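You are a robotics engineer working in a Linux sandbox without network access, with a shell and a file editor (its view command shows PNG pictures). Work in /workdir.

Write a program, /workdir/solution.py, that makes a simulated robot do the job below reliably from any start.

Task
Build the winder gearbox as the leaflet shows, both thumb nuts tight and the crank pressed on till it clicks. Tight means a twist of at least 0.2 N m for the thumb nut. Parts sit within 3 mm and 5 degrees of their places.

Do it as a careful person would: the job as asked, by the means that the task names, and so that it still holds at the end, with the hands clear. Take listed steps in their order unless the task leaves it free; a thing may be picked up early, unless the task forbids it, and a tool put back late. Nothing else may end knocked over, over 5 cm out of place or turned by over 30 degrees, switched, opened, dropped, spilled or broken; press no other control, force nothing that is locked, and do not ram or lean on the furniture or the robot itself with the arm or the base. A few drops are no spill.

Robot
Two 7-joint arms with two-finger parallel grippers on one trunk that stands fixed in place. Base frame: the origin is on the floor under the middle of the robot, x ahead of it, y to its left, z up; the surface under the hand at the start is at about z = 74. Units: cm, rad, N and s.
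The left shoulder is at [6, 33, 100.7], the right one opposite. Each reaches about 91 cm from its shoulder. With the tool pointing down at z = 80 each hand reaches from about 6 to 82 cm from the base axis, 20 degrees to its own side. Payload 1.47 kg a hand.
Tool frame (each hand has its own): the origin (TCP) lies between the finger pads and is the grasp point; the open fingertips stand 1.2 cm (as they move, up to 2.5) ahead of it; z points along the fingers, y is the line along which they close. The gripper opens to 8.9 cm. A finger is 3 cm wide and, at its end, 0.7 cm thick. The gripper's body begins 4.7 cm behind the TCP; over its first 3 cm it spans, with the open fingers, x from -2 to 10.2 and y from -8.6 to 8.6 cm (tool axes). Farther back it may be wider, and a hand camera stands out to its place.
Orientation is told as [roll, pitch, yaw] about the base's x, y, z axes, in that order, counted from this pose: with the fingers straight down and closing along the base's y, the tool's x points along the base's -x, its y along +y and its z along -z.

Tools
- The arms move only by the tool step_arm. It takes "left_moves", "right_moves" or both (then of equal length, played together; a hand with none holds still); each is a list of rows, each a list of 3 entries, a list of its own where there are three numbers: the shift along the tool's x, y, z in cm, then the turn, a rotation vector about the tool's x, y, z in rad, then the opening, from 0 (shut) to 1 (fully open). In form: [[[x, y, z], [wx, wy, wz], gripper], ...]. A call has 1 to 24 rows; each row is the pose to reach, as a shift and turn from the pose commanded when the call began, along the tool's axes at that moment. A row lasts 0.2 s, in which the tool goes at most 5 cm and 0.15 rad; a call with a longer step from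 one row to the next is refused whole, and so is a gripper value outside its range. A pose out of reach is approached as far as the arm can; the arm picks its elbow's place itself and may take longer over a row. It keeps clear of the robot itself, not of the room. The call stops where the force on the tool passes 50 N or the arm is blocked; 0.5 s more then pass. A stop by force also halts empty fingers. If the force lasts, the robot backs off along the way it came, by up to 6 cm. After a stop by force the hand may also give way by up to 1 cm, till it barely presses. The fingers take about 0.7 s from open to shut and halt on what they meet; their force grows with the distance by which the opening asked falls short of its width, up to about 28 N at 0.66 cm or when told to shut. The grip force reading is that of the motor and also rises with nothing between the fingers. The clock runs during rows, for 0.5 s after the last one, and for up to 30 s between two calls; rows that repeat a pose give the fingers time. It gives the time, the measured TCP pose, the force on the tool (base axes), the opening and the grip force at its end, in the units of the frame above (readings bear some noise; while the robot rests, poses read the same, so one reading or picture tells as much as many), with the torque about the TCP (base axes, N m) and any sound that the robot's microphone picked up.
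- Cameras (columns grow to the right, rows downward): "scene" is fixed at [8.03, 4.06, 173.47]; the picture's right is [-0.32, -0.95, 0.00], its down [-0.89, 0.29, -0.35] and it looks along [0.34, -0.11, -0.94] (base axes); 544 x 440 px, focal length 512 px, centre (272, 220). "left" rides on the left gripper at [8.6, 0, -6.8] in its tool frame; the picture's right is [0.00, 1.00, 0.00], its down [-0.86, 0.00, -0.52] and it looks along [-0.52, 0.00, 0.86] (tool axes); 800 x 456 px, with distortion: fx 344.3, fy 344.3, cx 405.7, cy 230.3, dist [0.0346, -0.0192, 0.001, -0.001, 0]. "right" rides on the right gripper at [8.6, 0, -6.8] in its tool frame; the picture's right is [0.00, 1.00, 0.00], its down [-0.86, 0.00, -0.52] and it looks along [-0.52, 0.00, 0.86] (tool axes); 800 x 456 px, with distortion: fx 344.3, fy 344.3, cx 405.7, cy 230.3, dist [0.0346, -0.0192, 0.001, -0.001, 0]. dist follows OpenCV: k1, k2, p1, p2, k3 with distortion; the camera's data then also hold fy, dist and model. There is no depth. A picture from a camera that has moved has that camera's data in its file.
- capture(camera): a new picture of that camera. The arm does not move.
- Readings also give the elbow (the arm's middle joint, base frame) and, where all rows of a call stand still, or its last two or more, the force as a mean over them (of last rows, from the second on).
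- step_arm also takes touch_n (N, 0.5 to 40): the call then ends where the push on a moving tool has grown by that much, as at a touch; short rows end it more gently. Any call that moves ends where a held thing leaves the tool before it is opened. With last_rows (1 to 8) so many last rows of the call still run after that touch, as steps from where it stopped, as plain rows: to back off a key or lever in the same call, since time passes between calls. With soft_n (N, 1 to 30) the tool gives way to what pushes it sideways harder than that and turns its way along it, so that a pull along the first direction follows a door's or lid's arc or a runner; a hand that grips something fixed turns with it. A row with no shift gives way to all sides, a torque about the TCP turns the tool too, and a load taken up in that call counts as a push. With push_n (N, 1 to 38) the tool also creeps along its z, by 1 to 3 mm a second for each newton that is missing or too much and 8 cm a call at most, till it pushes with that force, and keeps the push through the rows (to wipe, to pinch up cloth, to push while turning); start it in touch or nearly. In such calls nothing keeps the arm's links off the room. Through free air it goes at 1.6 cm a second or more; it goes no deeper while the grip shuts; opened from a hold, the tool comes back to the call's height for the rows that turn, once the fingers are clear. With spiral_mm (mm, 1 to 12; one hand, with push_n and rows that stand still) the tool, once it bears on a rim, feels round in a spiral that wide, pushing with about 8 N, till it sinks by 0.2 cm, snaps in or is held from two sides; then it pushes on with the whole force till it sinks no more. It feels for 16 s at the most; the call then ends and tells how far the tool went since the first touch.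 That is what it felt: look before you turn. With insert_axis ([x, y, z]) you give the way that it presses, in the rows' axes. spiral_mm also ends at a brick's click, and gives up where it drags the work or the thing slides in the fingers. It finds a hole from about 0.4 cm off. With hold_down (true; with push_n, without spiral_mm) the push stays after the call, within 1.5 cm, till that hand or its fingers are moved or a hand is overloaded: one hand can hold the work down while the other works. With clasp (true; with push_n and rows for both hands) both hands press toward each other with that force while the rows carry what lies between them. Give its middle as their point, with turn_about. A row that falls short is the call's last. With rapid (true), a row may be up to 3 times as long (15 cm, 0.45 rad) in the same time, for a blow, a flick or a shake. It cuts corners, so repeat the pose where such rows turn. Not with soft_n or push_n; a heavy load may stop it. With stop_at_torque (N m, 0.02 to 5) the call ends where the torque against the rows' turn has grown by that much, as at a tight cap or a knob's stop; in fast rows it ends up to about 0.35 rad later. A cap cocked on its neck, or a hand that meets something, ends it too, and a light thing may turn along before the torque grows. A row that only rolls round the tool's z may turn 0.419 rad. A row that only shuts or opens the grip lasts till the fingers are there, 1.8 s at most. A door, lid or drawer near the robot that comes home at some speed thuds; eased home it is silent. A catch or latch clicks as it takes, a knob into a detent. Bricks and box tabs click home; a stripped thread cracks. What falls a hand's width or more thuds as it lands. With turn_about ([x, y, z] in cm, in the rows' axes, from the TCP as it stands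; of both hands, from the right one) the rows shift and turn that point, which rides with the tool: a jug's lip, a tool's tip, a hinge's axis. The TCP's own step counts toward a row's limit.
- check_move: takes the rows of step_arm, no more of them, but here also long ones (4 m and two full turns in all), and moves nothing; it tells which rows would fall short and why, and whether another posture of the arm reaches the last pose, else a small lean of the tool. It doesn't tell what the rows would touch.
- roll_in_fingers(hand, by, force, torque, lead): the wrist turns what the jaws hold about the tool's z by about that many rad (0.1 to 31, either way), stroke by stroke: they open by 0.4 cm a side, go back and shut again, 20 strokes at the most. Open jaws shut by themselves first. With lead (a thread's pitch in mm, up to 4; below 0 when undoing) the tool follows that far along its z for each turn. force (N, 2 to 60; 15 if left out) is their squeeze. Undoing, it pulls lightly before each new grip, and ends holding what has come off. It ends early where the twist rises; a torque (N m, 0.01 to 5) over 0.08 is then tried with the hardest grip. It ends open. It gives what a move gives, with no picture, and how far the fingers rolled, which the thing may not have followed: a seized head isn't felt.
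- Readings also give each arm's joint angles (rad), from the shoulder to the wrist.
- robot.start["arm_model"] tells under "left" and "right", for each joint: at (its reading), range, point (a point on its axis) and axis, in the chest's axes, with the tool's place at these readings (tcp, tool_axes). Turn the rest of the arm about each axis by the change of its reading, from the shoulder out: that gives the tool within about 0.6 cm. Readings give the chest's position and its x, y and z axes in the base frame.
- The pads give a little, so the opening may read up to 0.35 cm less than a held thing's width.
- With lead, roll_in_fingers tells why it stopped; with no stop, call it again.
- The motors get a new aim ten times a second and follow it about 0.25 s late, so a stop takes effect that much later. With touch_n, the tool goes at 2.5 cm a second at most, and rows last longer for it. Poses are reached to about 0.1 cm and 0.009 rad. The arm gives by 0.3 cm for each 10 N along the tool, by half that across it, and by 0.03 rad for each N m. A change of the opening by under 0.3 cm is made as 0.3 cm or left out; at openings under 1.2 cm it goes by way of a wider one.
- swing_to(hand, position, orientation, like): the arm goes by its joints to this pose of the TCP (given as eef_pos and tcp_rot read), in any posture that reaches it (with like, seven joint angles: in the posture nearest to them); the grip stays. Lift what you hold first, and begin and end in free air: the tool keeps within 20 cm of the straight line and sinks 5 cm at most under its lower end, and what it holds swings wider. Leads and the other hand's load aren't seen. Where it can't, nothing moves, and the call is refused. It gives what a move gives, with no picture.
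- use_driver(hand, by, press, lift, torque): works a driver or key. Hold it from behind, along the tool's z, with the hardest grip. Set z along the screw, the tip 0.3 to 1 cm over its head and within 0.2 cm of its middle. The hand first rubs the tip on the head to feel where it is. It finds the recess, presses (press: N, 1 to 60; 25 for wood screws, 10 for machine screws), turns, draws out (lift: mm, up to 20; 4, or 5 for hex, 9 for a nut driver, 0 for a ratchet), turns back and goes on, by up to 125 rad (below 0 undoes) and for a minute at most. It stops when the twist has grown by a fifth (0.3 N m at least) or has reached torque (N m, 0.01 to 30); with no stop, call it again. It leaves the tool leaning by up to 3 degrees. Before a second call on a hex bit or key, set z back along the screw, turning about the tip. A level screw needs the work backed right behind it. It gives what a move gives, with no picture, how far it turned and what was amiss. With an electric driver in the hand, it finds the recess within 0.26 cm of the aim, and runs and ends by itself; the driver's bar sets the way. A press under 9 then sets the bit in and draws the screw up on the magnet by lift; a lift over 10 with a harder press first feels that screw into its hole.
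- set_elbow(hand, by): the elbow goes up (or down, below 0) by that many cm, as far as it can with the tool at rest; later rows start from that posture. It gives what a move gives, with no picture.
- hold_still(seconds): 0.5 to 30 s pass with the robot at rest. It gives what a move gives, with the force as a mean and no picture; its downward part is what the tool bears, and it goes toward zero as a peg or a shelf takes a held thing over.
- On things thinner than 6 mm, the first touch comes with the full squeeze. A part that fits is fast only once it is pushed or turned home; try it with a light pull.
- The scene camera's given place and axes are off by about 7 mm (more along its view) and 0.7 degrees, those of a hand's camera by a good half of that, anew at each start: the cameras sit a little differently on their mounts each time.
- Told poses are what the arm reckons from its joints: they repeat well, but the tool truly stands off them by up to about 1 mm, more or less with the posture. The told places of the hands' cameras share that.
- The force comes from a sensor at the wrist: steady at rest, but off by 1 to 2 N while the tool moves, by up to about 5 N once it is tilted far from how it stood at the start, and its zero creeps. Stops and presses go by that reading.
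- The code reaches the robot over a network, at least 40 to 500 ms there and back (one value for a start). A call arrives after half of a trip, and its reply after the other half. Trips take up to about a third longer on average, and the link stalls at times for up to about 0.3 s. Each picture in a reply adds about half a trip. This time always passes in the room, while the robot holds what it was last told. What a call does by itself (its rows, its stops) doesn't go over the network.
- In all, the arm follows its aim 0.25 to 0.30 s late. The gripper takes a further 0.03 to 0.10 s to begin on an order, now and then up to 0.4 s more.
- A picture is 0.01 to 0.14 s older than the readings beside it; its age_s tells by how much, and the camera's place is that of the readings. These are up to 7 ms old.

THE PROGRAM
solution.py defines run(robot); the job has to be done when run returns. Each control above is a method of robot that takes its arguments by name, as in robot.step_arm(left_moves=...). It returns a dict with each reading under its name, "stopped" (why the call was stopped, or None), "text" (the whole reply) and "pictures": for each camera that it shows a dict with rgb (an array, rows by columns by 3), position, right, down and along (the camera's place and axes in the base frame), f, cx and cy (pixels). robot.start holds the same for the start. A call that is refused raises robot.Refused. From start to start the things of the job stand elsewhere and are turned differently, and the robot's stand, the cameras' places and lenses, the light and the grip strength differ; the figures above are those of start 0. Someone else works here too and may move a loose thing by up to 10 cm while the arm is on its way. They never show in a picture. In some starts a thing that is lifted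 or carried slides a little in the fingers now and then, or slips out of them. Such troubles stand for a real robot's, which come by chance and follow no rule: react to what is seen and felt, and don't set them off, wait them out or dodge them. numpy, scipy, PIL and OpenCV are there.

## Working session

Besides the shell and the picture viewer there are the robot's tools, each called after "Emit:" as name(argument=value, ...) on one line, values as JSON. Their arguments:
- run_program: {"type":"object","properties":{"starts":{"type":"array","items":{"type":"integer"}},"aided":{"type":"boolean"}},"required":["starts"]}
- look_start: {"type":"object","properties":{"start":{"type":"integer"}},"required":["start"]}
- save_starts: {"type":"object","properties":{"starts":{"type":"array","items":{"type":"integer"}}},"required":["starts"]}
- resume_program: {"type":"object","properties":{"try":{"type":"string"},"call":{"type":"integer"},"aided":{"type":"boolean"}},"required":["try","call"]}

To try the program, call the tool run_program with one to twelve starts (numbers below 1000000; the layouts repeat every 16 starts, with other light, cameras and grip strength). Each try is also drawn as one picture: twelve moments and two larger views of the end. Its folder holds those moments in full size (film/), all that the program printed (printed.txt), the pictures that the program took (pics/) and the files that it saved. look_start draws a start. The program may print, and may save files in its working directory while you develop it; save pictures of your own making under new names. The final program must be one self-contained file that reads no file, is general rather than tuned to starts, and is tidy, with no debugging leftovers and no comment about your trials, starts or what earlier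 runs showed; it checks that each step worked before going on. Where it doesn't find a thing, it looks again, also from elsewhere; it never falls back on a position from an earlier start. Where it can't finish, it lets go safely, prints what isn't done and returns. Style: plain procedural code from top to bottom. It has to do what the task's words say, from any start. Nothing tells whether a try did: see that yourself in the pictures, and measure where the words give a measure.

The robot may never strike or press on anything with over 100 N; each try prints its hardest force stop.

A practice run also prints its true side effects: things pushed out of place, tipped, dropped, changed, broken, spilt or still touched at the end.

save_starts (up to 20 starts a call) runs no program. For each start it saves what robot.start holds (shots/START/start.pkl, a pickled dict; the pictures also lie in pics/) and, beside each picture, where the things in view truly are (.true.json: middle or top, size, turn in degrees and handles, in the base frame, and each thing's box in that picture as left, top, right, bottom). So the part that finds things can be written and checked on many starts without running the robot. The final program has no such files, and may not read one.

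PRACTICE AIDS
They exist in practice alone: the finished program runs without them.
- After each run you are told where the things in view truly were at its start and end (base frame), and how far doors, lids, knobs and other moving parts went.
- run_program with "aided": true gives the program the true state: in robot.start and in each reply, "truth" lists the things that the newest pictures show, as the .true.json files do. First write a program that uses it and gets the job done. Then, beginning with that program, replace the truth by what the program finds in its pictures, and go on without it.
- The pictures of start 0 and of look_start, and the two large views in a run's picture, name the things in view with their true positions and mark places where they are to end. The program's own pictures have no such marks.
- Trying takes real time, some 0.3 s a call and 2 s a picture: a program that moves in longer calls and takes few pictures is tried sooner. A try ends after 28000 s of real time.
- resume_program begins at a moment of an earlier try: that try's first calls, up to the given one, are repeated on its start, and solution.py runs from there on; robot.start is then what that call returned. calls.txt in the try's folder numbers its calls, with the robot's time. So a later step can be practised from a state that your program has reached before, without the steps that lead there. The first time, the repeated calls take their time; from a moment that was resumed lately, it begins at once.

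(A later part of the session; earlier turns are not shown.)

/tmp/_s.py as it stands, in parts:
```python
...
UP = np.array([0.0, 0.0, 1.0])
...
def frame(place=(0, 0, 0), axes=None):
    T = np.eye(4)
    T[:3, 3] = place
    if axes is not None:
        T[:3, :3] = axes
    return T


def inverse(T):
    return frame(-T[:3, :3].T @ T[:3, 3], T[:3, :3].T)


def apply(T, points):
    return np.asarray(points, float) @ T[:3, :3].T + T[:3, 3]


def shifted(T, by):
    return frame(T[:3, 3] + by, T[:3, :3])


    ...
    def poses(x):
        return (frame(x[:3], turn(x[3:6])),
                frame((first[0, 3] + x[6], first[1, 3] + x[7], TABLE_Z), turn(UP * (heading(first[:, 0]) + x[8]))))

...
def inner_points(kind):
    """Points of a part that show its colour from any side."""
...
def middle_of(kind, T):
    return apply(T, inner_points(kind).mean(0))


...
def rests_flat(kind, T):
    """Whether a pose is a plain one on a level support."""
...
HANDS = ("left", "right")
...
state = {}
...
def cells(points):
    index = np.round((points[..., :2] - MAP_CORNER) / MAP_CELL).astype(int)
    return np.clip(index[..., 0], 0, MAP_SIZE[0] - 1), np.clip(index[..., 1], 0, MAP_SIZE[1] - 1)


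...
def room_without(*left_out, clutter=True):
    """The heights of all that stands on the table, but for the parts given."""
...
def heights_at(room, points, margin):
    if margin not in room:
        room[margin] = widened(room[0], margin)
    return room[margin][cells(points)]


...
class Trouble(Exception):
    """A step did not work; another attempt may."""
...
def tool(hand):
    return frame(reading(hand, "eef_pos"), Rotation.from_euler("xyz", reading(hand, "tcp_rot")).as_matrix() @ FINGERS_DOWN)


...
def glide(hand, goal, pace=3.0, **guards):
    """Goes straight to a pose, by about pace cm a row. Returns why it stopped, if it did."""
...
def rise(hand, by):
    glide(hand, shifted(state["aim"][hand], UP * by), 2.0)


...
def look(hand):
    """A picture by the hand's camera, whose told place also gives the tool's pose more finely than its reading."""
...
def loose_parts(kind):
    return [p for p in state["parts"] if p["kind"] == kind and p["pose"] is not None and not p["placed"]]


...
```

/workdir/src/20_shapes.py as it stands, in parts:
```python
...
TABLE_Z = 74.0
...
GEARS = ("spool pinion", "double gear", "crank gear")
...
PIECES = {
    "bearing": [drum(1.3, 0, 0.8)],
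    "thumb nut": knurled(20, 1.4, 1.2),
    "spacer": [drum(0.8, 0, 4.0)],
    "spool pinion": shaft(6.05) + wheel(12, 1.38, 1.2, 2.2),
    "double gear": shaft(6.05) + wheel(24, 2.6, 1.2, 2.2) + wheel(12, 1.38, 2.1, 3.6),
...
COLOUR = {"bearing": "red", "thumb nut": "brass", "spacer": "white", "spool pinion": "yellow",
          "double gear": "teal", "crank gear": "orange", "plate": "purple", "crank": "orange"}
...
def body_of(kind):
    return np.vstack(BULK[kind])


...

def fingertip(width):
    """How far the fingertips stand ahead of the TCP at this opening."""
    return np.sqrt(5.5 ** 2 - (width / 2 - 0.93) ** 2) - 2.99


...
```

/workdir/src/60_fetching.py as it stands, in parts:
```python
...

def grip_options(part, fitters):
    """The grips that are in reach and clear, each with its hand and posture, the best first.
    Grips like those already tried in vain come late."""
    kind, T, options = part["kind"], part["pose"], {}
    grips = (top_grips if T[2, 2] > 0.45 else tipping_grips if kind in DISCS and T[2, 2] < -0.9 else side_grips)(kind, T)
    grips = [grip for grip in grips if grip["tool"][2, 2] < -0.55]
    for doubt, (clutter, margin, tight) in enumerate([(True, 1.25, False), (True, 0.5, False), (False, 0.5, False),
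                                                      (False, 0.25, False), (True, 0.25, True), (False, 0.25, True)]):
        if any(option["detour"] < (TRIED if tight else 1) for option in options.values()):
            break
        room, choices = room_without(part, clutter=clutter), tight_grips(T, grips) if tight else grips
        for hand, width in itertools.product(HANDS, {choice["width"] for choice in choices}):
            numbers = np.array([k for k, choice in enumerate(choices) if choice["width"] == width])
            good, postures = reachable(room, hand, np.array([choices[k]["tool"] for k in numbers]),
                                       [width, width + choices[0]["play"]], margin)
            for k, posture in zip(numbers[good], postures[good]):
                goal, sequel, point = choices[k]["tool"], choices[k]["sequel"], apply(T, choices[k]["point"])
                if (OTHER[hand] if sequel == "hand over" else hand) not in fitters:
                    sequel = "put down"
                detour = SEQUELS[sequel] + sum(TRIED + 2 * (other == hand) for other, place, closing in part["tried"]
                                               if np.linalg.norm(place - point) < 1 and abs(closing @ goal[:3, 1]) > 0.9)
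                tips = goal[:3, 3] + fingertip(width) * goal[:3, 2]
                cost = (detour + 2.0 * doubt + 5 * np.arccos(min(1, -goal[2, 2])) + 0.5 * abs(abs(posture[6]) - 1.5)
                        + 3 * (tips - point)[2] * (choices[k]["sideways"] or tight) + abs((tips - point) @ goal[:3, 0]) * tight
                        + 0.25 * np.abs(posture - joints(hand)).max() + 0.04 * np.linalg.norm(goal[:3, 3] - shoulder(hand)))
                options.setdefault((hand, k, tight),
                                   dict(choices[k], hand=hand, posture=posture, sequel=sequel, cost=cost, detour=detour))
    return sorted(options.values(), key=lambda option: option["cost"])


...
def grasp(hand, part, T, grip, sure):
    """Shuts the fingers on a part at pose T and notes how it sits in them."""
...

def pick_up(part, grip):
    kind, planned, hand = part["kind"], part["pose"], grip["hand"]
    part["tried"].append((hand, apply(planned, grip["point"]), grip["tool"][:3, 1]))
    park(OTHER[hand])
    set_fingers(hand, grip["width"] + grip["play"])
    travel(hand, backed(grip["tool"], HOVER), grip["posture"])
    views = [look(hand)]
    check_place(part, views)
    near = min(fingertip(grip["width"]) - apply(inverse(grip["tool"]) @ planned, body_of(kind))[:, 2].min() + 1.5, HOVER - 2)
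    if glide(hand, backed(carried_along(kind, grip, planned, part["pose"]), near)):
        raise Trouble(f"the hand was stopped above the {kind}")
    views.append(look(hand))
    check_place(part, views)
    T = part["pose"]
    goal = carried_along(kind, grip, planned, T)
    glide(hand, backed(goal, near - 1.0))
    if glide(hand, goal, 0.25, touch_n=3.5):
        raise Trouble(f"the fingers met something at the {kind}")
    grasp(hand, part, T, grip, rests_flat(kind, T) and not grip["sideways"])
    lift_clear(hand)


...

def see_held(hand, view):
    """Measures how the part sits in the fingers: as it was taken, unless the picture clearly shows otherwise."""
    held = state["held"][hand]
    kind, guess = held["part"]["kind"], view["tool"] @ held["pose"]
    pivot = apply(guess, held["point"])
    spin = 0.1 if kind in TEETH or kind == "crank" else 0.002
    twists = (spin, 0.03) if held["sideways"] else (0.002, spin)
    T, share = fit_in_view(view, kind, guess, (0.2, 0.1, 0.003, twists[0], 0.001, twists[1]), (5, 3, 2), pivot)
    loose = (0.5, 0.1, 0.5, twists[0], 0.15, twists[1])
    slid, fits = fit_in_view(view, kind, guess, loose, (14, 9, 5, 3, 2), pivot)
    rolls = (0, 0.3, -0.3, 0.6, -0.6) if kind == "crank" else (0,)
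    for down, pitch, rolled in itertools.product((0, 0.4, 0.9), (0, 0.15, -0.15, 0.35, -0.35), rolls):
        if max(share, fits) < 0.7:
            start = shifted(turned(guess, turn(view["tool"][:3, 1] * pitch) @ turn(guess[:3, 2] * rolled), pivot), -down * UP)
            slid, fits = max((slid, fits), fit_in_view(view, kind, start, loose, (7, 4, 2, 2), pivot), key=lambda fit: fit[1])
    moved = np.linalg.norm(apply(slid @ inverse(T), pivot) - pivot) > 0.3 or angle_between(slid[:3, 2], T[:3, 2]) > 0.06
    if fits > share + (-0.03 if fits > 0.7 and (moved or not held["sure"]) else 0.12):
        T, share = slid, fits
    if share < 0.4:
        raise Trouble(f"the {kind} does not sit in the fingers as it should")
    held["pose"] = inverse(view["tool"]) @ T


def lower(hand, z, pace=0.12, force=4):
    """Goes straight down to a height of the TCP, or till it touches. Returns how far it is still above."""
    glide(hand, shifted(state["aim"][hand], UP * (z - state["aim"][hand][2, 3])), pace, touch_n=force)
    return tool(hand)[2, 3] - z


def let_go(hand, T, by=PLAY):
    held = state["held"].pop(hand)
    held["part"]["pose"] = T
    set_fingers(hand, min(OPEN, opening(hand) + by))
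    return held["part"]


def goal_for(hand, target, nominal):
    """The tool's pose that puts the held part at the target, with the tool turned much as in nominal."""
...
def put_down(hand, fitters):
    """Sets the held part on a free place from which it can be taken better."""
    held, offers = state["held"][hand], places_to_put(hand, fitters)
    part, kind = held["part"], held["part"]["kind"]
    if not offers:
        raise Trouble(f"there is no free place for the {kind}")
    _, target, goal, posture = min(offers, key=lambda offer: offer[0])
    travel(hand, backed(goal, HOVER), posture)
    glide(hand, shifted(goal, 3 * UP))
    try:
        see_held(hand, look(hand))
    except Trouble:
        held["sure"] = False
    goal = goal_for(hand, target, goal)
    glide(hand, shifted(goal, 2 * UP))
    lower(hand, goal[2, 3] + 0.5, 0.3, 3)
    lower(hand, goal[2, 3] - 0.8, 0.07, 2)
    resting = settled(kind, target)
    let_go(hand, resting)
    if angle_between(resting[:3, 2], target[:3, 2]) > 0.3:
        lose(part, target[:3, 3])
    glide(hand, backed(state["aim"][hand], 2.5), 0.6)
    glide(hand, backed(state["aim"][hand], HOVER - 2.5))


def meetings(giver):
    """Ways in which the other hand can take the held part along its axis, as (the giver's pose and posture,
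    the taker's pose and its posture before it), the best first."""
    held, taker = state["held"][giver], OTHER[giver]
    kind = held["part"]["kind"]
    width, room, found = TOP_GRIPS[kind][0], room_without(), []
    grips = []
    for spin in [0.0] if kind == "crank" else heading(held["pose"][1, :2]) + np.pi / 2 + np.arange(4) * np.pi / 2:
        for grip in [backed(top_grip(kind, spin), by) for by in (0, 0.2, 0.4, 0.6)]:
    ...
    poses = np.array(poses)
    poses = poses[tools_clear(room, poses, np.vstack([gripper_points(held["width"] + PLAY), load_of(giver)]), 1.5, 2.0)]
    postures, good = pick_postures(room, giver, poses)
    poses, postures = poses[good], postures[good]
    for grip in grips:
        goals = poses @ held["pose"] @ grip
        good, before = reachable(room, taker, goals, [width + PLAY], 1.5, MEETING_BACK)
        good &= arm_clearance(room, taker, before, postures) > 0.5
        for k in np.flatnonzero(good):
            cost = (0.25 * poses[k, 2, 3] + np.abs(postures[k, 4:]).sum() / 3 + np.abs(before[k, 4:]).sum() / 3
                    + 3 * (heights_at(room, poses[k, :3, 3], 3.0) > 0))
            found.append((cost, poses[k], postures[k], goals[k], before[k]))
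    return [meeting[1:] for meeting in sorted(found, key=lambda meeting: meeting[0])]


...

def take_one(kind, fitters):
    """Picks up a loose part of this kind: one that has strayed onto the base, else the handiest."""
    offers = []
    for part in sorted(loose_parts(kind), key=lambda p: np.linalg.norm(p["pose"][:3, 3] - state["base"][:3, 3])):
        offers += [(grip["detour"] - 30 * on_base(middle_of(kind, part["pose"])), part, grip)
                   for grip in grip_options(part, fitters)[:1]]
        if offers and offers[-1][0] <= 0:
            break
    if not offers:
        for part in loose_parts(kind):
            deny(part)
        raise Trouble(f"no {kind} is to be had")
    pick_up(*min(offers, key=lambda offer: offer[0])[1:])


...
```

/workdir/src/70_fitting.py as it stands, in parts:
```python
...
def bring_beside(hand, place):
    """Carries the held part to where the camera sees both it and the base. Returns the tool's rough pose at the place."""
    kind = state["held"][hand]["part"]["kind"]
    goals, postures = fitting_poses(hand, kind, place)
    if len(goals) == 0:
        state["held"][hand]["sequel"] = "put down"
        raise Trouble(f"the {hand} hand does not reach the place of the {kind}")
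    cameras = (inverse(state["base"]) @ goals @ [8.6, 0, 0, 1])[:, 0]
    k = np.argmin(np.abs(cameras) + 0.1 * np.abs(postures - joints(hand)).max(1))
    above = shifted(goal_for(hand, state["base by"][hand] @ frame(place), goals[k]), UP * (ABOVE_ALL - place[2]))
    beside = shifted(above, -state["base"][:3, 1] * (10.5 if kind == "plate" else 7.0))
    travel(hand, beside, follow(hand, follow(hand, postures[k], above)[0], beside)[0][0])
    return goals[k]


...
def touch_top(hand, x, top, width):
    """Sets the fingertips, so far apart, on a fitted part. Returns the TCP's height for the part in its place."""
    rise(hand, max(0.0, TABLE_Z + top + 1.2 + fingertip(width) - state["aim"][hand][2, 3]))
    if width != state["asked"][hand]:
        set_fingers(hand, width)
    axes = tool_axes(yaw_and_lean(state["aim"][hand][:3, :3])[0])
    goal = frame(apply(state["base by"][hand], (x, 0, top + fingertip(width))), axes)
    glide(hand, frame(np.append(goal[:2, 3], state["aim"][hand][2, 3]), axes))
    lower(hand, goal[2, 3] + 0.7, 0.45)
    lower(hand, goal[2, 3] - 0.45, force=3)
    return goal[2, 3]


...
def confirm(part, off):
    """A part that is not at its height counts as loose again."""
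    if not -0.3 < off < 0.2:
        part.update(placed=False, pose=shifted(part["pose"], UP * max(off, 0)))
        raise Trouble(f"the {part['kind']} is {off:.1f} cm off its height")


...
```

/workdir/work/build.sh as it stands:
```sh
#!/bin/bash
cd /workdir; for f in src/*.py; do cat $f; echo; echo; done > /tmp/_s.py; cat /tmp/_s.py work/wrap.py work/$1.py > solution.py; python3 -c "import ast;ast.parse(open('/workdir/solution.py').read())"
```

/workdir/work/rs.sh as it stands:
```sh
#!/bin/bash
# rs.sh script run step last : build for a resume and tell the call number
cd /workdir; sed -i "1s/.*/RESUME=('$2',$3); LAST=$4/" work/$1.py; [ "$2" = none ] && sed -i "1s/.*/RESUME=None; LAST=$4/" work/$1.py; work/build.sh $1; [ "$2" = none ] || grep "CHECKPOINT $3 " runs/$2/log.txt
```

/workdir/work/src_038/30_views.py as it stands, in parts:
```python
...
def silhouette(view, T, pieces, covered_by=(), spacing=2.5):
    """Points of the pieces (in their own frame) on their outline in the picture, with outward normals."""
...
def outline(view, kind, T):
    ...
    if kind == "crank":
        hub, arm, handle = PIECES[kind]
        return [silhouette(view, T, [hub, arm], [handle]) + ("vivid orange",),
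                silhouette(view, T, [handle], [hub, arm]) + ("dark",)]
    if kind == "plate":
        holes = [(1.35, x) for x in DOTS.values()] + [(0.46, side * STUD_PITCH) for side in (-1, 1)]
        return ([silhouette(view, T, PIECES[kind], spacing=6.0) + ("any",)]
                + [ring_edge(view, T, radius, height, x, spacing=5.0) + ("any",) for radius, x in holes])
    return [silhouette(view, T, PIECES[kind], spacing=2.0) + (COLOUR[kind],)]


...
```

```bash
cd /workdir && python - <<'E'
import re
def sub(path, old, new):
    s=open(path).read(); assert s.count(old)==1,(path,old,s.count(old)); open(path,'w').write(s.replace(old,new))
# B
sub('src/30_views.py','''    return [silhouette(view, T, PIECES[kind], spacing=2.0) + (COLOUR[kind],)]''',
'''    return [silhouette(view, T, PIECES[kind], spacing=2.0) + ("vivid orange" if kind == "crank gear" else COLOUR[kind],)]''')
f='src/60_fetching.py'
sub(f,'''def meetings(giver):''','''def against_table(tools, points):
    """At which tool poses the hand's camera sees these points with the bare table behind them."""
    eyes = tools[:, :3] @ CAMERA
    return state["bare"][cells(eyes + (points - eyes) * (TABLE_Z - eyes[:, 2:]) / np.minimum((points - eyes)[:, 2:], -1e-3))]


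def meetings(giver):''')
sub(f,'''        for k in np.flatnonzero(good):
            cost = (0.25 * poses[k, 2, 3] + np.abs(postures[k, 4:]).sum() / 3 + np.abs(before[k, 4:]).sum() / 3
                    + 3 * (heights_at(room, poses[k, :3, 3], 3.0) > 0))
''','''        middles = (poses @ held["pose"])[:, :3] @ np.append(inner_points(kind).mean(0), 1)
        plain = np.sum([against_table(tools, middles) for tools in (poses, goals @ frame((0, 0, -4)))], 0)
        for k in np.flatnonzero(good):
            cost = (0.25 * poses[k, 2, 3] + np.abs(postures[k, 4:]).sum() / 3 + np.abs(before[k, 4:]).sum() / 3
                    + 3 * (heights_at(room, poses[k, :3, 3], 3.0) > 0) - 2 * plain[k])
''')
sub('src/20_shapes.py','''def fingertip(width):''','''CAMERA = np.array([8.6, 0.0, -6.8, 1.0])


def fingertip(width):''')
sub('src/70_fitting.py','''(inverse(state["base"]) @ goals @ [8.6, 0, 0, 1])[:, 0]''','''(inverse(state["base"]) @ goals @ CAMERA)[:, 0]''')
sub(f,'''    """Measures how the part sits in the fingers: as it was taken, unless the picture clearly shows otherwise."""''',
'''    """Measures how the part sits in the fingers: as it was taken, unless the picture clearly shows otherwise.
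    Tells whether the picture shows it well enough."""''')
sub(f,'''    if share < 0.4:
        raise Trouble(f"the {kind} does not sit in the fingers as it should")
    held["pose"] = inverse(view["tool"]) @ T
''','''    if share < 0.4:
        held["sure"] = False
    else:
        held["pose"] = inverse(view["tool"]) @ T
    return share >= 0.4
''')
sub(f,'''    try:
        see_held(hand, look(hand))
    except Trouble:
        held["sure"] = False
''','''    see_held(hand, look(hand))
''')
sub('src/70_fitting.py','''        see_held(hand, view)
''','''        if not see_held(hand, view):
            raise Trouble(f"the {state['held'][hand]['part']['kind']} does not sit in the fingers as it should")
''')
# A
sub(f,'''def pick_up(part, grip):''','''def lower(hand, z, pace=0.12, force=4):
    """Goes straight down to a height of the TCP, or till it touches. Returns how far it is still above."""
    glide(hand, shifted(state["aim"][hand], UP * (z - state["aim"][hand][2, 3])), pace, touch_n=force)
    return tool(hand)[2, 3] - z


def skim_table(hand, gap):
    """Feels for the table, and leaves the fingertips no more than a gap above it."""
    z = state["aim"][hand][2, 3]
    lower(hand, z - 0.7, 0.07, 2.5)
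    rise(hand, min(z, tool(hand)[2, 3] + gap) - state["aim"][hand][2, 3])


def pick_up(part, grip):''')
s=open(f).read()
old='''def lower(hand, z, pace=0.12, force=4):
    """Goes straight down to a height of the TCP, or till it touches. Returns how far it is still above."""
    glide(hand, shifted(state["aim"][hand], UP * (z - state["aim"][hand][2, 3])), pace, touch_n=force)
    return tool(hand)[2, 3] - z


def let_go('''
assert s.count(old)==1; open(f,'w').write(s.replace(old,'def let_go('))
sub(f,'''    grasp(hand, part, T, grip, rests_flat(kind, T) and not grip["sideways"])
''','''    if kind == "bearing" and T[2, 2] > 0.99 and T[2, 3] < TABLE_Z + 0.1:
        skim_table(hand, 0.3 if grip["sequel"] == "fit" else 0.15)
    grasp(hand, part, T, grip, rests_flat(kind, T) and not grip["sideways"])
''')
# C
sub(f,'''def grip_options(part, fitters):
    """The grips that are in reach and clear, each with its hand and posture, the best first.
    Grips like those already tried in vain come late."""''','''def grip_options(part, fitters, ignored=()):
    """The grips that are in reach and clear of all but the ignored parts, each with its hand and posture, the best first.
    Grips like those already tried in vain come late."""''')
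sub(f,'''room_without(part, clutter=clutter)''','''room_without(part, *ignored, clutter=clutter)''')
sub(f,'''def take_one(kind, fitters):
    """Picks up a loose part of this kind: one that has strayed onto the base, else the handiest."""''','''def hindrances(part):
    """Offers to set aside the loose parts that keep the fingers from a part, each with its distance from it."""
    middle = middle_of(part["kind"], part["pose"])
    gaps = [(np.linalg.norm(apply(other["pose"], body_of(kind)) - middle, axis=1).min(), other)
            for kind in COUNTS for other in loose_parts(kind) if other is not part]
    gaps = [(gap, other) for gap, other in gaps if gap < 8]
    if not gaps or not grip_options(part, HANDS, [other for _, other in gaps]):
        return []
    return [(gap, other, dict(grip, sequel="put down")) for gap, other in gaps for grip in grip_options(other, HANDS)[:1]]


def take_one(kind, fitters):
    """Picks up a loose part of this kind: one that has strayed onto the base, else the handiest. If none is to be had,
    it picks up a part that is in the way."""''')
sub(f,'''            break
    if not offers:
        for part in loose_parts(kind):''','''            break
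    offers = offers or [offer for part in loose_parts(kind) for offer in hindrances(part)]
    if not offers:
        for part in loose_parts(kind):''')
# D
f='src/70_fitting.py'
sub(f,'''    lower(hand, goal[2, 3] - 0.45, force=3)''','''    lower(hand, goal[2, 3] - 0.7, force=3)''')
sub(f,'''    if not -0.3 < off < 0.2:
        part.update''','''    low, high = (-0.5, 0.3) if part["kind"] in GEARS else (-0.3, 0.2)
    if not low < off < high:
        part.update''')
E
diff -r src work/src_038 | head -150; work/rs.sh e9 040_start310 10 15
```

```text
diff -r src/20_shapes.py work/src_038/20_shapes.py
86,88d85
< CAMERA = np.array([8.6, 0.0, -6.8, 1.0])
< 
< 
diff -r src/30_views.py work/src_038/30_views.py
175c175
<     return [silhouette(view, T, PIECES[kind], spacing=2.0) + ("vivid orange" if kind == "crank gear" else COLOUR[kind],)]
---
>     return [silhouette(view, T, PIECES[kind], spacing=2.0) + (COLOUR[kind],)]
diff -r src/60_fetching.py work/src_038/60_fetching.py
109,110c109,110
< def grip_options(part, fitters, ignored=()):
<     """The grips that are in reach and clear of all but the ignored parts, each with its hand and posture, the best first.
---
> def grip_options(part, fitters):
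>     """The grips that are in reach and clear, each with its hand and posture, the best first.
119c119
<         room, choices = room_without(part, *ignored, clutter=clutter), tight_grips(T, grips) if tight else grips
---
>         room, choices = room_without(part, clutter=clutter), tight_grips(T, grips) if tight else grips
188,200d187
< def lower(hand, z, pace=0.12, force=4):
<     """Goes straight down to a height of the TCP, or till it touches. Returns how far it is still above."""
<     glide(hand, shifted(state["aim"][hand], UP * (z - state["aim"][hand][2, 3])), pace, touch_n=force)
<     return tool(hand)[2, 3] - z
< 
< 
< def skim_table(hand, gap):
<     """Feels for the table, and leaves the fingertips no more than a gap above it."""
<     z = state["aim"][hand][2, 3]
<     lower(hand, z - 0.7, 0.07, 2.5)
<     rise(hand, min(z, tool(hand)[2, 3] + gap) - state["aim"][hand][2, 3])
< 
< 
219,220d205
<     if kind == "bearing" and T[2, 2] > 0.99 and T[2, 3] < TABLE_Z + 0.1:
<         skim_table(hand, 0.3 if grip["sequel"] == "fit" else 0.15)
231,232c216
<     """Measures how the part sits in the fingers: as it was taken, unless the picture clearly shows otherwise.
<     Tells whether the picture shows it well enough."""
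---
>     """Measures how the part sits in the fingers: as it was taken, unless the picture clearly shows otherwise."""
250,253c234,241
<         held["sure"] = False
<     else:
<         held["pose"] = inverse(view["tool"]) @ T
<     return share >= 0.4
---
>         raise Trouble(f"the {kind} does not sit in the fingers as it should")
>     held["pose"] = inverse(view["tool"]) @ T
> 
> 
> def lower(hand, z, pace=0.12, force=4):
>     """Goes straight down to a height of the TCP, or till it touches. Returns how far it is still above."""
>     glide(hand, shifted(state["aim"][hand], UP * (z - state["aim"][hand][2, 3])), pace, touch_n=force)
>     return tool(hand)[2, 3] - z
315c303,306
<     see_held(hand, look(hand))
---
>     try:
>         see_held(hand, look(hand))
>     except Trouble:
>         held["sure"] = False
328,333d318
< def against_table(tools, points):
<     """At which tool poses the hand's camera sees these points with the bare table behind them."""
<     eyes = tools[:, :3] @ CAMERA
<     return state["bare"][cells(eyes + (points - eyes) * (TABLE_Z - eyes[:, 2:]) / np.minimum((points - eyes)[:, 2:], -1e-3))]
< 
< 
363,364d347
<         middles = (poses @ held["pose"])[:, :3] @ np.append(inner_points(kind).mean(0), 1)
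<         plain = np.sum([against_table(tools, middles) for tools in (poses, goals @ frame((0, 0, -4)))], 0)
367c350
<                     + 3 * (heights_at(room, poses[k, :3, 3], 3.0) > 0) - 2 * plain[k])
---
>                     + 3 * (heights_at(room, poses[k, :3, 3], 3.0) > 0))
409,419d391
< def hindrances(part):
<     """Offers to set aside the loose parts that keep the fingers from a part, each with its distance from it."""
<     middle = middle_of(part["kind"], part["pose"])
<     gaps = [(np.linalg.norm(apply(other["pose"], body_of(kind)) - middle, axis=1).min(), other)
<             for kind in COUNTS for other in loose_parts(kind) if other is not part]
<     gaps = [(gap, other) for gap, other in gaps if gap < 8]
<     if not gaps or not grip_options(part, HANDS, [other for _, other in gaps]):
<         return []
<     return [(gap, other, dict(grip, sequel="put down")) for gap, other in gaps for grip in grip_options(other, HANDS)[:1]]
< 
< 
421,422c393
<     """Picks up a loose part of this kind: one that has strayed onto the base, else the handiest. If none is to be had,
<     it picks up a part that is in the way."""
---
>     """Picks up a loose part of this kind: one that has strayed onto the base, else the handiest."""
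429d399
<     offers = offers or [offer for part in loose_parts(kind) for offer in hindrances(part)]
diff -r src/70_fitting.py work/src_038/70_fitting.py
52c52
<     cameras = (inverse(state["base"]) @ goals @ CAMERA)[:, 0]
---
>     cameras = (inverse(state["base"]) @ goals @ [8.6, 0, 0, 1])[:, 0]
66,67c66
<         if not see_held(hand, view):
<             raise Trouble(f"the {state['held'][hand]['part']['kind']} does not sit in the fingers as it should")
---
>         see_held(hand, view)
130c129
<     lower(hand, goal[2, 3] - 0.7, force=3)
---
>     lower(hand, goal[2, 3] - 0.45, force=3)
145,146c144
<     low, high = (-0.5, 0.3) if part["kind"] in GEARS else (-0.3, 0.2)
<     if not low < off < high:
---
>     if not -0.3 < off < 0.2:
CHECKPOINT 10 call 311
```

Emit:
resume_program(try="040_start310", call=311)

```text
start 310: the program ran to its end; ended at 1070 s after 200 calls; force stops 0; side effects: none; picture: runs/041_start310/film.png
truly, at the start (base frame, cm): crank gear middle [66.5, 11.5, 78.2], turned -142.0 degrees; double gear middle [54.3, 21.6, 77.0], turned -13.0 degrees; spool pinion middle [88.9, 18.1, 77.0], turned -157.0 degrees; ball bearing middle [64.9, -34.5, 74.4], turned -46.0 degrees; ball bearing middle [58.1, -36.4, 74.4], turned 11.0 degrees; ball bearing middle [76.7, -39.7, 74.4], turned -104.0 degrees; ball bearing middle [58.1, 2.2, 74.4], turned -178.0 degrees; ball bearing middle [79.8, -5.3, 74.4], turned 157.0 degrees; ball bearing middle [79.8, -24.0, 74.4], turned 28.0 degrees; bearing plate middle [51.8, -13.1, 74.4], turned 125.0 degrees; spacer tube middle [52.3, 1.4, 76.0], turned -48.0 degrees; spacer tube middle [66.6, 30.9, 76.0], turned -179.0 degrees; thumb nut middle [61.9, -26.6, 74.6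], turned -167.0 degrees; thumb nut middle [79.4, -15.9, 74.6], turned -9.0 degrees; crank middle [54.8, 12.2, 74.9], turned 147.0 degrees
truly, at the end (base frame, cm): crank gear middle [68.5, -3.3, 79.3], turned 177.0 degrees; double gear middle [68.5, -7.0, 78.4], turned -85.0 degrees; spool pinion middle [68.5, -10.6, 78.4], turned -69.0 degrees; ball bearing middle [68.5, -3.3, 75.9], turned -158.0 degrees; ball bearing middle [68.5, -10.6, 80.8], turned 135.0 degrees; ball bearing middle [68.5, -10.6, 75.9], turned 136.0 degrees; ball bearing middle [68.5, -7.0, 80.8], turned 78.0 degrees; ball bearing middle [68.5, -3.3, 80.8], turned 75.0 degrees; bearing plate middle [68.5, -7.0, 80.4], turned 90.0 degrees; spacer tube middle [68.5, -15.2, 78.0], turned 100.0 degrees; spacer tube middle [68.6, 1.2, 78.0], turned 0.0 degrees; thumb nut middle [68.5, -15.1, 81.5], turned -2.0 degrees; thumb nut middle [68.5, 1.3, 81.5], turned -126.0 degrees; crank middle [68.5, -5.4, 84.3], turned -90.0 degrees; brown mailer right inner wall middle [59.5, 44.9, 74.1], turned to 0.0 degrees (shut 90.0, open 0.0); brown mailer right wall top middle [59.5, 48.0, 74.1], turned to 0.0 degrees (shut 90.0, open 0.0)
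truly, parts that move: brown mailer right front ear turns from 90 (shut) to 0 (open) degrees: -0 at the start, -0 to -0 on the way, -0 at the end; brown mailer right inner wall turns from 90 (shut) to 0 (open) degrees: 0 at the start, 0 to 0 on the way, 0 at the end; brown mailer right wall top turns from 90 (shut) to 0 (open) degrees: 0 at the start, 0 to 0 on the way, 0 at the end
The gearbox is built: both thumb nuts are tight and the crank has clicked.
```

```bash
cd /workdir && grep -E "^>>|PICK|FIT|TOP|CHECKP|'touch_n': 2.5" runs/041_start310/log.txt | cut -c1-200 | head -60; grep -n -A14 "PICK bearing" runs/041_start310/log.txt | cut -c1-230 | head -50
```

```text
CHECKPOINT 10 call 311
PICK bearing [79.622 -5.231 74.   ] [0. 0. 1.] -0.0 right put down (0, 0, 0.24) 17.8 -2.88 [ 0.078 -0.29   0.   ]
  #319 554s step r [79.75, -5.34, 76.6] [-0.002, 0.302, -2.878] F [-0.3, -0.7, 0.3] Mz 0.04 w 3.93 {'touch_n': 2.5} stopped in row 10 (right hand): the force on the tool changed by as much as was aske
PICK bearing [47.  0. 74.] [0. 0. 1.] -0.524 right fit (0, 0, 0.24) 2.5 2.36 [0. 0. 0.]
  #339 584s step r [47.15, -0.06, 76.31] [0.004, 0.004, 2.358] F [-0.4, -0.6, 0.6] Mz 0.03 w 3.83 {'touch_n': 2.5} stopped in row 10 (right hand): the force on the tool changed by as much as was asked
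FIT bearing [0.  0.  6.4] right
  #347 595s step r [68.5, -7.05, 83.29] [0.0, -0.003, 1.574] F [-0.3, -0.6, -0.7] Mz 0.01 w 2.56 {'touch_n': 2.5}   q [ 0.475  0.873 -0.136  1.143  0.119  1.131  1.902]
   TOP off -0.146
CHECKPOINT 11 call 354
PICK bearing [ 79.917 -23.915  74.   ] [ 0. -0.  1.] -0.0 right put down (0, 0, 0.24) 16.6 0.52 [ 0.075 -0.13   0.   ]
  #362 618s step r [79.75, -24.03, 76.45] [0.0, -0.15, 0.524] F [-0.4, -0.6, 0.4] Mz 0.03 w 3.96 {'touch_n': 2.5} stopped in row 11 (right hand): the force on the tool changed by as much as was asked 
PICK bearing [47.  0. 74.] [0. 0. 1.] 1.571 right fit (0, 0, 0.24) 2.4 2.36 [0. 0. 0.]
  #382 645s step r [47.08, -0.07, 76.29] [0.0, 0.0, 2.358] F [-0.1, -1.1, 0.5] Mz 0.02 w 3.87 {'touch_n': 2.5} stopped in row 11 (right hand): the force on the tool changed by as much as was asked  q 
FIT bearing [-3.63  0.    6.4 ] right
  #390 659s step r [68.49, -3.51, 83.26] [-0.002, 0.002, 1.576] F [-0.7, 0.5, -0.3] Mz 0.03 w 2.52 {'touch_n': 2.5}   q [ 0.511  0.949 -0.131  1.011  0.113  1.189  1.958]
   TOP off -0.136
CHECKPOINT 12 call 397
PICK thumb nut [ 61.949 -26.709  74.   ] [-0. -0.  1.] 0.0 right fit (0, 0, 0.3) 2.7 1.57 [0. 0. 0.]
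FIT thumb nut [8.26 0.   6.9 ] right
  #412 692s step r [68.43, -15.23, 84.35] [-0.004, 0.0, -1.573] F [-0.2, -0.6, 0.3] Mz 0.02 w 2.72 {'touch_n': 2.5} stopped in row 8 (right hand): the force on the tool changed by as much as was asked
   TOP off -0.13
CHECKPOINT 13 call 425
PICK thumb nut [ 79.254 -15.816  74.   ] [-0.  0.  1.] 0.0 right put down (0, 0, 0.3) 17.0 2.36 [-0.212 -0.212  0.   ]
PICK thumb nut [47.  0. 74.] [0. 0. 1.] -0.524 left fit (0, 0, 0.3) 2.6 -2.36 [0. 0. 0.]
FIT thumb nut [-8.26  0.    6.9 ] left
  #459 877s step l [68.61, 1.18, 84.21] [0.0, -0.005, 2.613] F [0.3, -0.1, 0.1] Mz -0.01 w 2.72 {'touch_n': 2.5} stopped in row 7 (left hand): the force on the tool changed by as much as was asked  q 
   TOP off 0.09
CHECKPOINT 14 call 472
PICK crank [55.193  9.092 75.081] [ 0.55   0.835 -0.003] 2.56 left hand over (4.2, 0, 3.9) 0.7 -2.15 [0. 0. 0.]
FIT crank [-3.63  0.    8.  ] right
>> The gearbox is built: both thumb nuts are tight and the crank has clicked.
CHECKPOINT end call 511
2:PICK bearing [79.622 -5.231 74.   ] [0. 0. 1.] -0.0 right put down (0, 0, 0.24) 17.8 -2.88 [ 0.078 -0.29   0.   ]
3-  #312 543s step r [68.53, -10.59, 86.91] [-0.001, -0.002, -1.571] F [-0.3, -1.0, 0.1] Mz 0.03 w 3.93    q [ 0.396  0.78  -0.08   1.194  0.059  1.173 -1.255]
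4-  #313 546s swin r [76.49, -6.02, 87.48] [-0.004, 0.302, -2.88] F [0.0, -0.5, -0.4] Mz 0.04 w 3.93    q [ 0.44   0.908 -0.117  1.056  0.077  0.881  0.079]
5-  view 56 right
6-   at [79.702 -5.294 74.   ] [0. 0. 1.] -0.0
7-  #315 548s step r [79.07, -5.41, 79.28] [-0.004, 0.302, -2.88] F [-0.1, -0.6, -0.2] Mz 0.05 w 3.93    q [ 0.412  1.178 -0.103  0.805  0.079  0.862  0.082]
8-  view 57 right
9-   at [79.74  -5.309 74.   ] [0. 0. 1.] -0.0
10-  #317 550s step r [79.39, -5.43, 78.22] [-0.004, 0.302, -2.88] F [0.1, -0.9, -0.3] Mz 0.06 w 3.93    q [ 0.407  1.22  -0.101  0.757  0.079  0.867  0.082]
11-  #318 552s step r [79.76, -5.34, 76.93] [-0.004, 0.302, -2.88] F [-0.1, -0.8, -0.2] Mz 0.05 w 3.93 {'touch_n': 3.5}   q [ 0.401  1.283 -0.099  0.679  0.079  0.883  0.084]
12-  #319 554s step r [79.75, -5.34, 76.6] [-0.002, 0.302, -2.878] F [-0.3, -0.7, 0.3] Mz 0.04 w 3.93 {'touch_n': 2.5} stopped in row 10 (right hand): the force on the tool changed by as much as was asked  q [ 0.401  1.292 -0.099 
13-  #320 555s step r [79.75, -5.33, 76.65] [-0.004, 0.302, -2.88] F [-0.3, -0.6, -0.2] Mz 0.05 w 3.93    q [ 0.401  1.288 -0.098  0.677  0.079  0.88   0.084]
14-  #321 556s step r [79.76, -5.33, 76.69] [-0.004, 0.302, -2.88] F [-0.2, -0.6, 0.0] Mz 0.04 w 2.56    q [ 0.401  1.288 -0.098  0.677  0.079  0.88   0.084]
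15-  #322 558s step r [79.76, -5.36, 85.24] [-0.004, 0.302, -2.88] F [0.1, -0.5, -0.3] Mz 0.04 w 2.56    q [ 0.398  1.178 -0.098  0.632  0.07   1.033  0.086]
16-PUT DOWN
--
30:PICK bearing [47.  0. 74.] [0. 0. 1.] -0.524 right fit (0, 0, 0.24) 2.5 2.36 [0. 0. 0.]
31-  #332 576s step r [43.24, 1.0, 87.07] [-0.002, 0.361, 2.882] F [-0.2, -0.6, -0.5] Mz 0.06 w 3.83    q [ 1.044  0.154 -0.213  2.215 -0.478  0.66   1.459]
32-  #333 577s swin r [47.03, 0.02, 87.69] [0.004, 0.004, 2.356] F [0.1, -0.5, 0.1] Mz 0.02 w 3.83    q [ 0.866  0.295 -0.202  1.943  0.07   0.916  1.415]
33-  view 59 right
34-   at [47.146 -0.065 74.   ] [-0.  0.  1.] -0.524
35-  #335 578s step r [47.18, -0.12, 78.8] [0.005, 0.004, 2.358] F [-0.4, -0.7, -0.2] Mz 0.03 w 3.83    q [ 0.841  0.452 -0.175  2.002  0.11   0.703  1.384]
36-  view 60 right
37-   at [47.142 -0.08  74.   ] [-0. -0.  1.] -0.524
38-  #337 580s step r [47.19, -0.03, 77.84] [0.004, 0.004, 2.358] F [-0.2, -0.5, -0.1] Mz 0.02 w 3.83    q [ 0.871  0.475 -0.202  2.002  0.14   0.681  1.365]
39-  #338 581s step r [47.16, -0.06, 76.73] [0.004, 0.005, 2.358] F [0.0, -0.6, -0.1] Mz 0.03 w 3.83 {'touch_n': 3.5}   q [ 0.866  0.497 -0.197  2.005  0.147  0.656  1.36 ]
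40-  #339 584s step r [47.15, -0.06, 76.31] [0.004, 0.004, 2.358] F [-0.4, -0.6, 0.6] Mz 0.03 w 3.83 {'touch_n': 2.5} stopped in row 10 (right hand): the force on the tool changed by as much as was asked  q [ 0.864  0.506 -0.194  
41-  #340 585s step r [47.15, -0.07, 76.61] [0.004, 0.005, 2.358] F [-0.1, -0.6, -0.1] Mz 0.02 w 3.83    q [ 0.866  0.499 -0.195  2.005  0.147  0.653  1.36 ]
42-  #341 586s step r [47.16, -0.07, 76.6] [0.004, -0.003, 2.358] F [-0.1, -0.5, -0.3] Mz 0.01 w 2.56    q [ 0.857  0.499 -0.19   2.005  0.155  0.654  1.349]
43-  #342 588s step r [47.16, -0.1, 85.07] [0.004, -0.003, 2.358] F [0.0, -0.8, -0.2] Mz 0.02 w 2.56    q [ 0.874  0.337 -0.216  1.967  0.099  0.853  1.388]
44-FIT bearing [0.  0.  6.4] right
--
65:PICK bearing [ 79.917 -23.915  74.   ] [ 0. -0.  1.] -0.0 right put down (0, 0, 0.24) 16.6 0.52 [ 0.075 -0.13   0.   ]
66-  #355 606s step r [68.46, -7.04, 86.9] [0.0, -0.003, 1.574] F [0.1, -0.4, 0.0] Mz 0.02 w 3.96    q [ 0.475  0.84  -0.141  1.1    0.115  1.21   1.906]
67-  #356 609s swin r [78.46, -24.66, 87.71] [-0.002, -0.15, 0.524] F [0.1, -0.7, -0.1] Mz 0.04 w 3.96    q [ 0.166  0.962 -0.145  0.897  0.197  1.155  2.641]
68-  view 62 right
69-   at [ 79.77  -23.964  74.   ] [0. 0. 1.] -0.0
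70-  #358 611s step r [79.55, -24.11, 79.13] [-0.002, -0.15, 0.524] F [-0.1, -0.5, -0.1] Mz 0.03 w 3.96    q [ 0.168  1.119 -0.138  0.859  0.213  1.037  2.635]
71-  view 63 right
72-   at [ 79.717 -24.027  74.   ] [0. 0. 1.] -0.0
73-  #360 612s step r [79.57, -24.1, 78.11] [0.0, -0.15, 0.524] F [-0.2, -0.7, -0.4] Mz 0.03 w 3.96    q [ 0.166  1.138 -0.138  0.853  0.215  1.025  2.635]
74-  #361 615s step r [79.73, -24.01, 76.88] [-0.002, -0.15, 0.524] F [0.0, -0.7, -0.1] Mz 0.04 w 3.96 {'touch_n': 3.5}   q [ 0.166  1.169 -0.136  0.834  0.216  1.012  2.635]
75-  #362 618s step r [79.75, -24.03, 76.45] [0.0, -0.15, 0.524] F [-0.4, -0.6, 0.4] Mz 0.03 w 3.96 {'touch_n': 2.5} stopped in row 11 (right hand): the force on the tool changed by as much as was asked  q [ 0.166  1.178 -0.136  0
76-  #363 618s step r [79.73, -24.03, 76.53] [-0.002, -0.15, 0.524] F [-0.2, -0.7, -0.2] Mz 0.03 w 3.96    q [ 0.166  1.175 -0.136  0.831  0.216  1.009  2.635]
77-  #364 620s step r [79.74, -24.03, 76.55] [-0.002, -0.15, 0.524] F [-0.1, -0.8, 0.2] Mz 0.03 w 2.6    q [ 0.166  1.175 -0.136  0.831  0.216  1.009  2.635]
78-  #365 621s step r [79.72, -24.08, 85.03] [0.0, -0.148, 0.524] F [-0.3, -0.7, -0.7] Mz 0.03 w 2.6    q [ 0.164  1.08  -0.15   0.761  0.209  1.175  2.651]
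79-PUT DOWN
--
93:PICK bearing [47.  0. 74.] [0. 0. 1.] 1.571 right fit (0, 0, 0.24) 2.4 2.36 [0. 0. 0.]
94-  #375 637s step r [47.88, -1.41, 87.42] [0.0, -0.152, 2.096] F [-0.1, -0.9, -0.1] Mz 0.0 w 3.87    q [ 0.817  0.286 -0.239  1.97   0.281  0.902  1.456]
```

```bash
cd /workdir && work/rs.sh e9 none 0 15 && df -h /workdir | tail -1
```

```text
/dev/vda        252G   14G   68G  18% /
```

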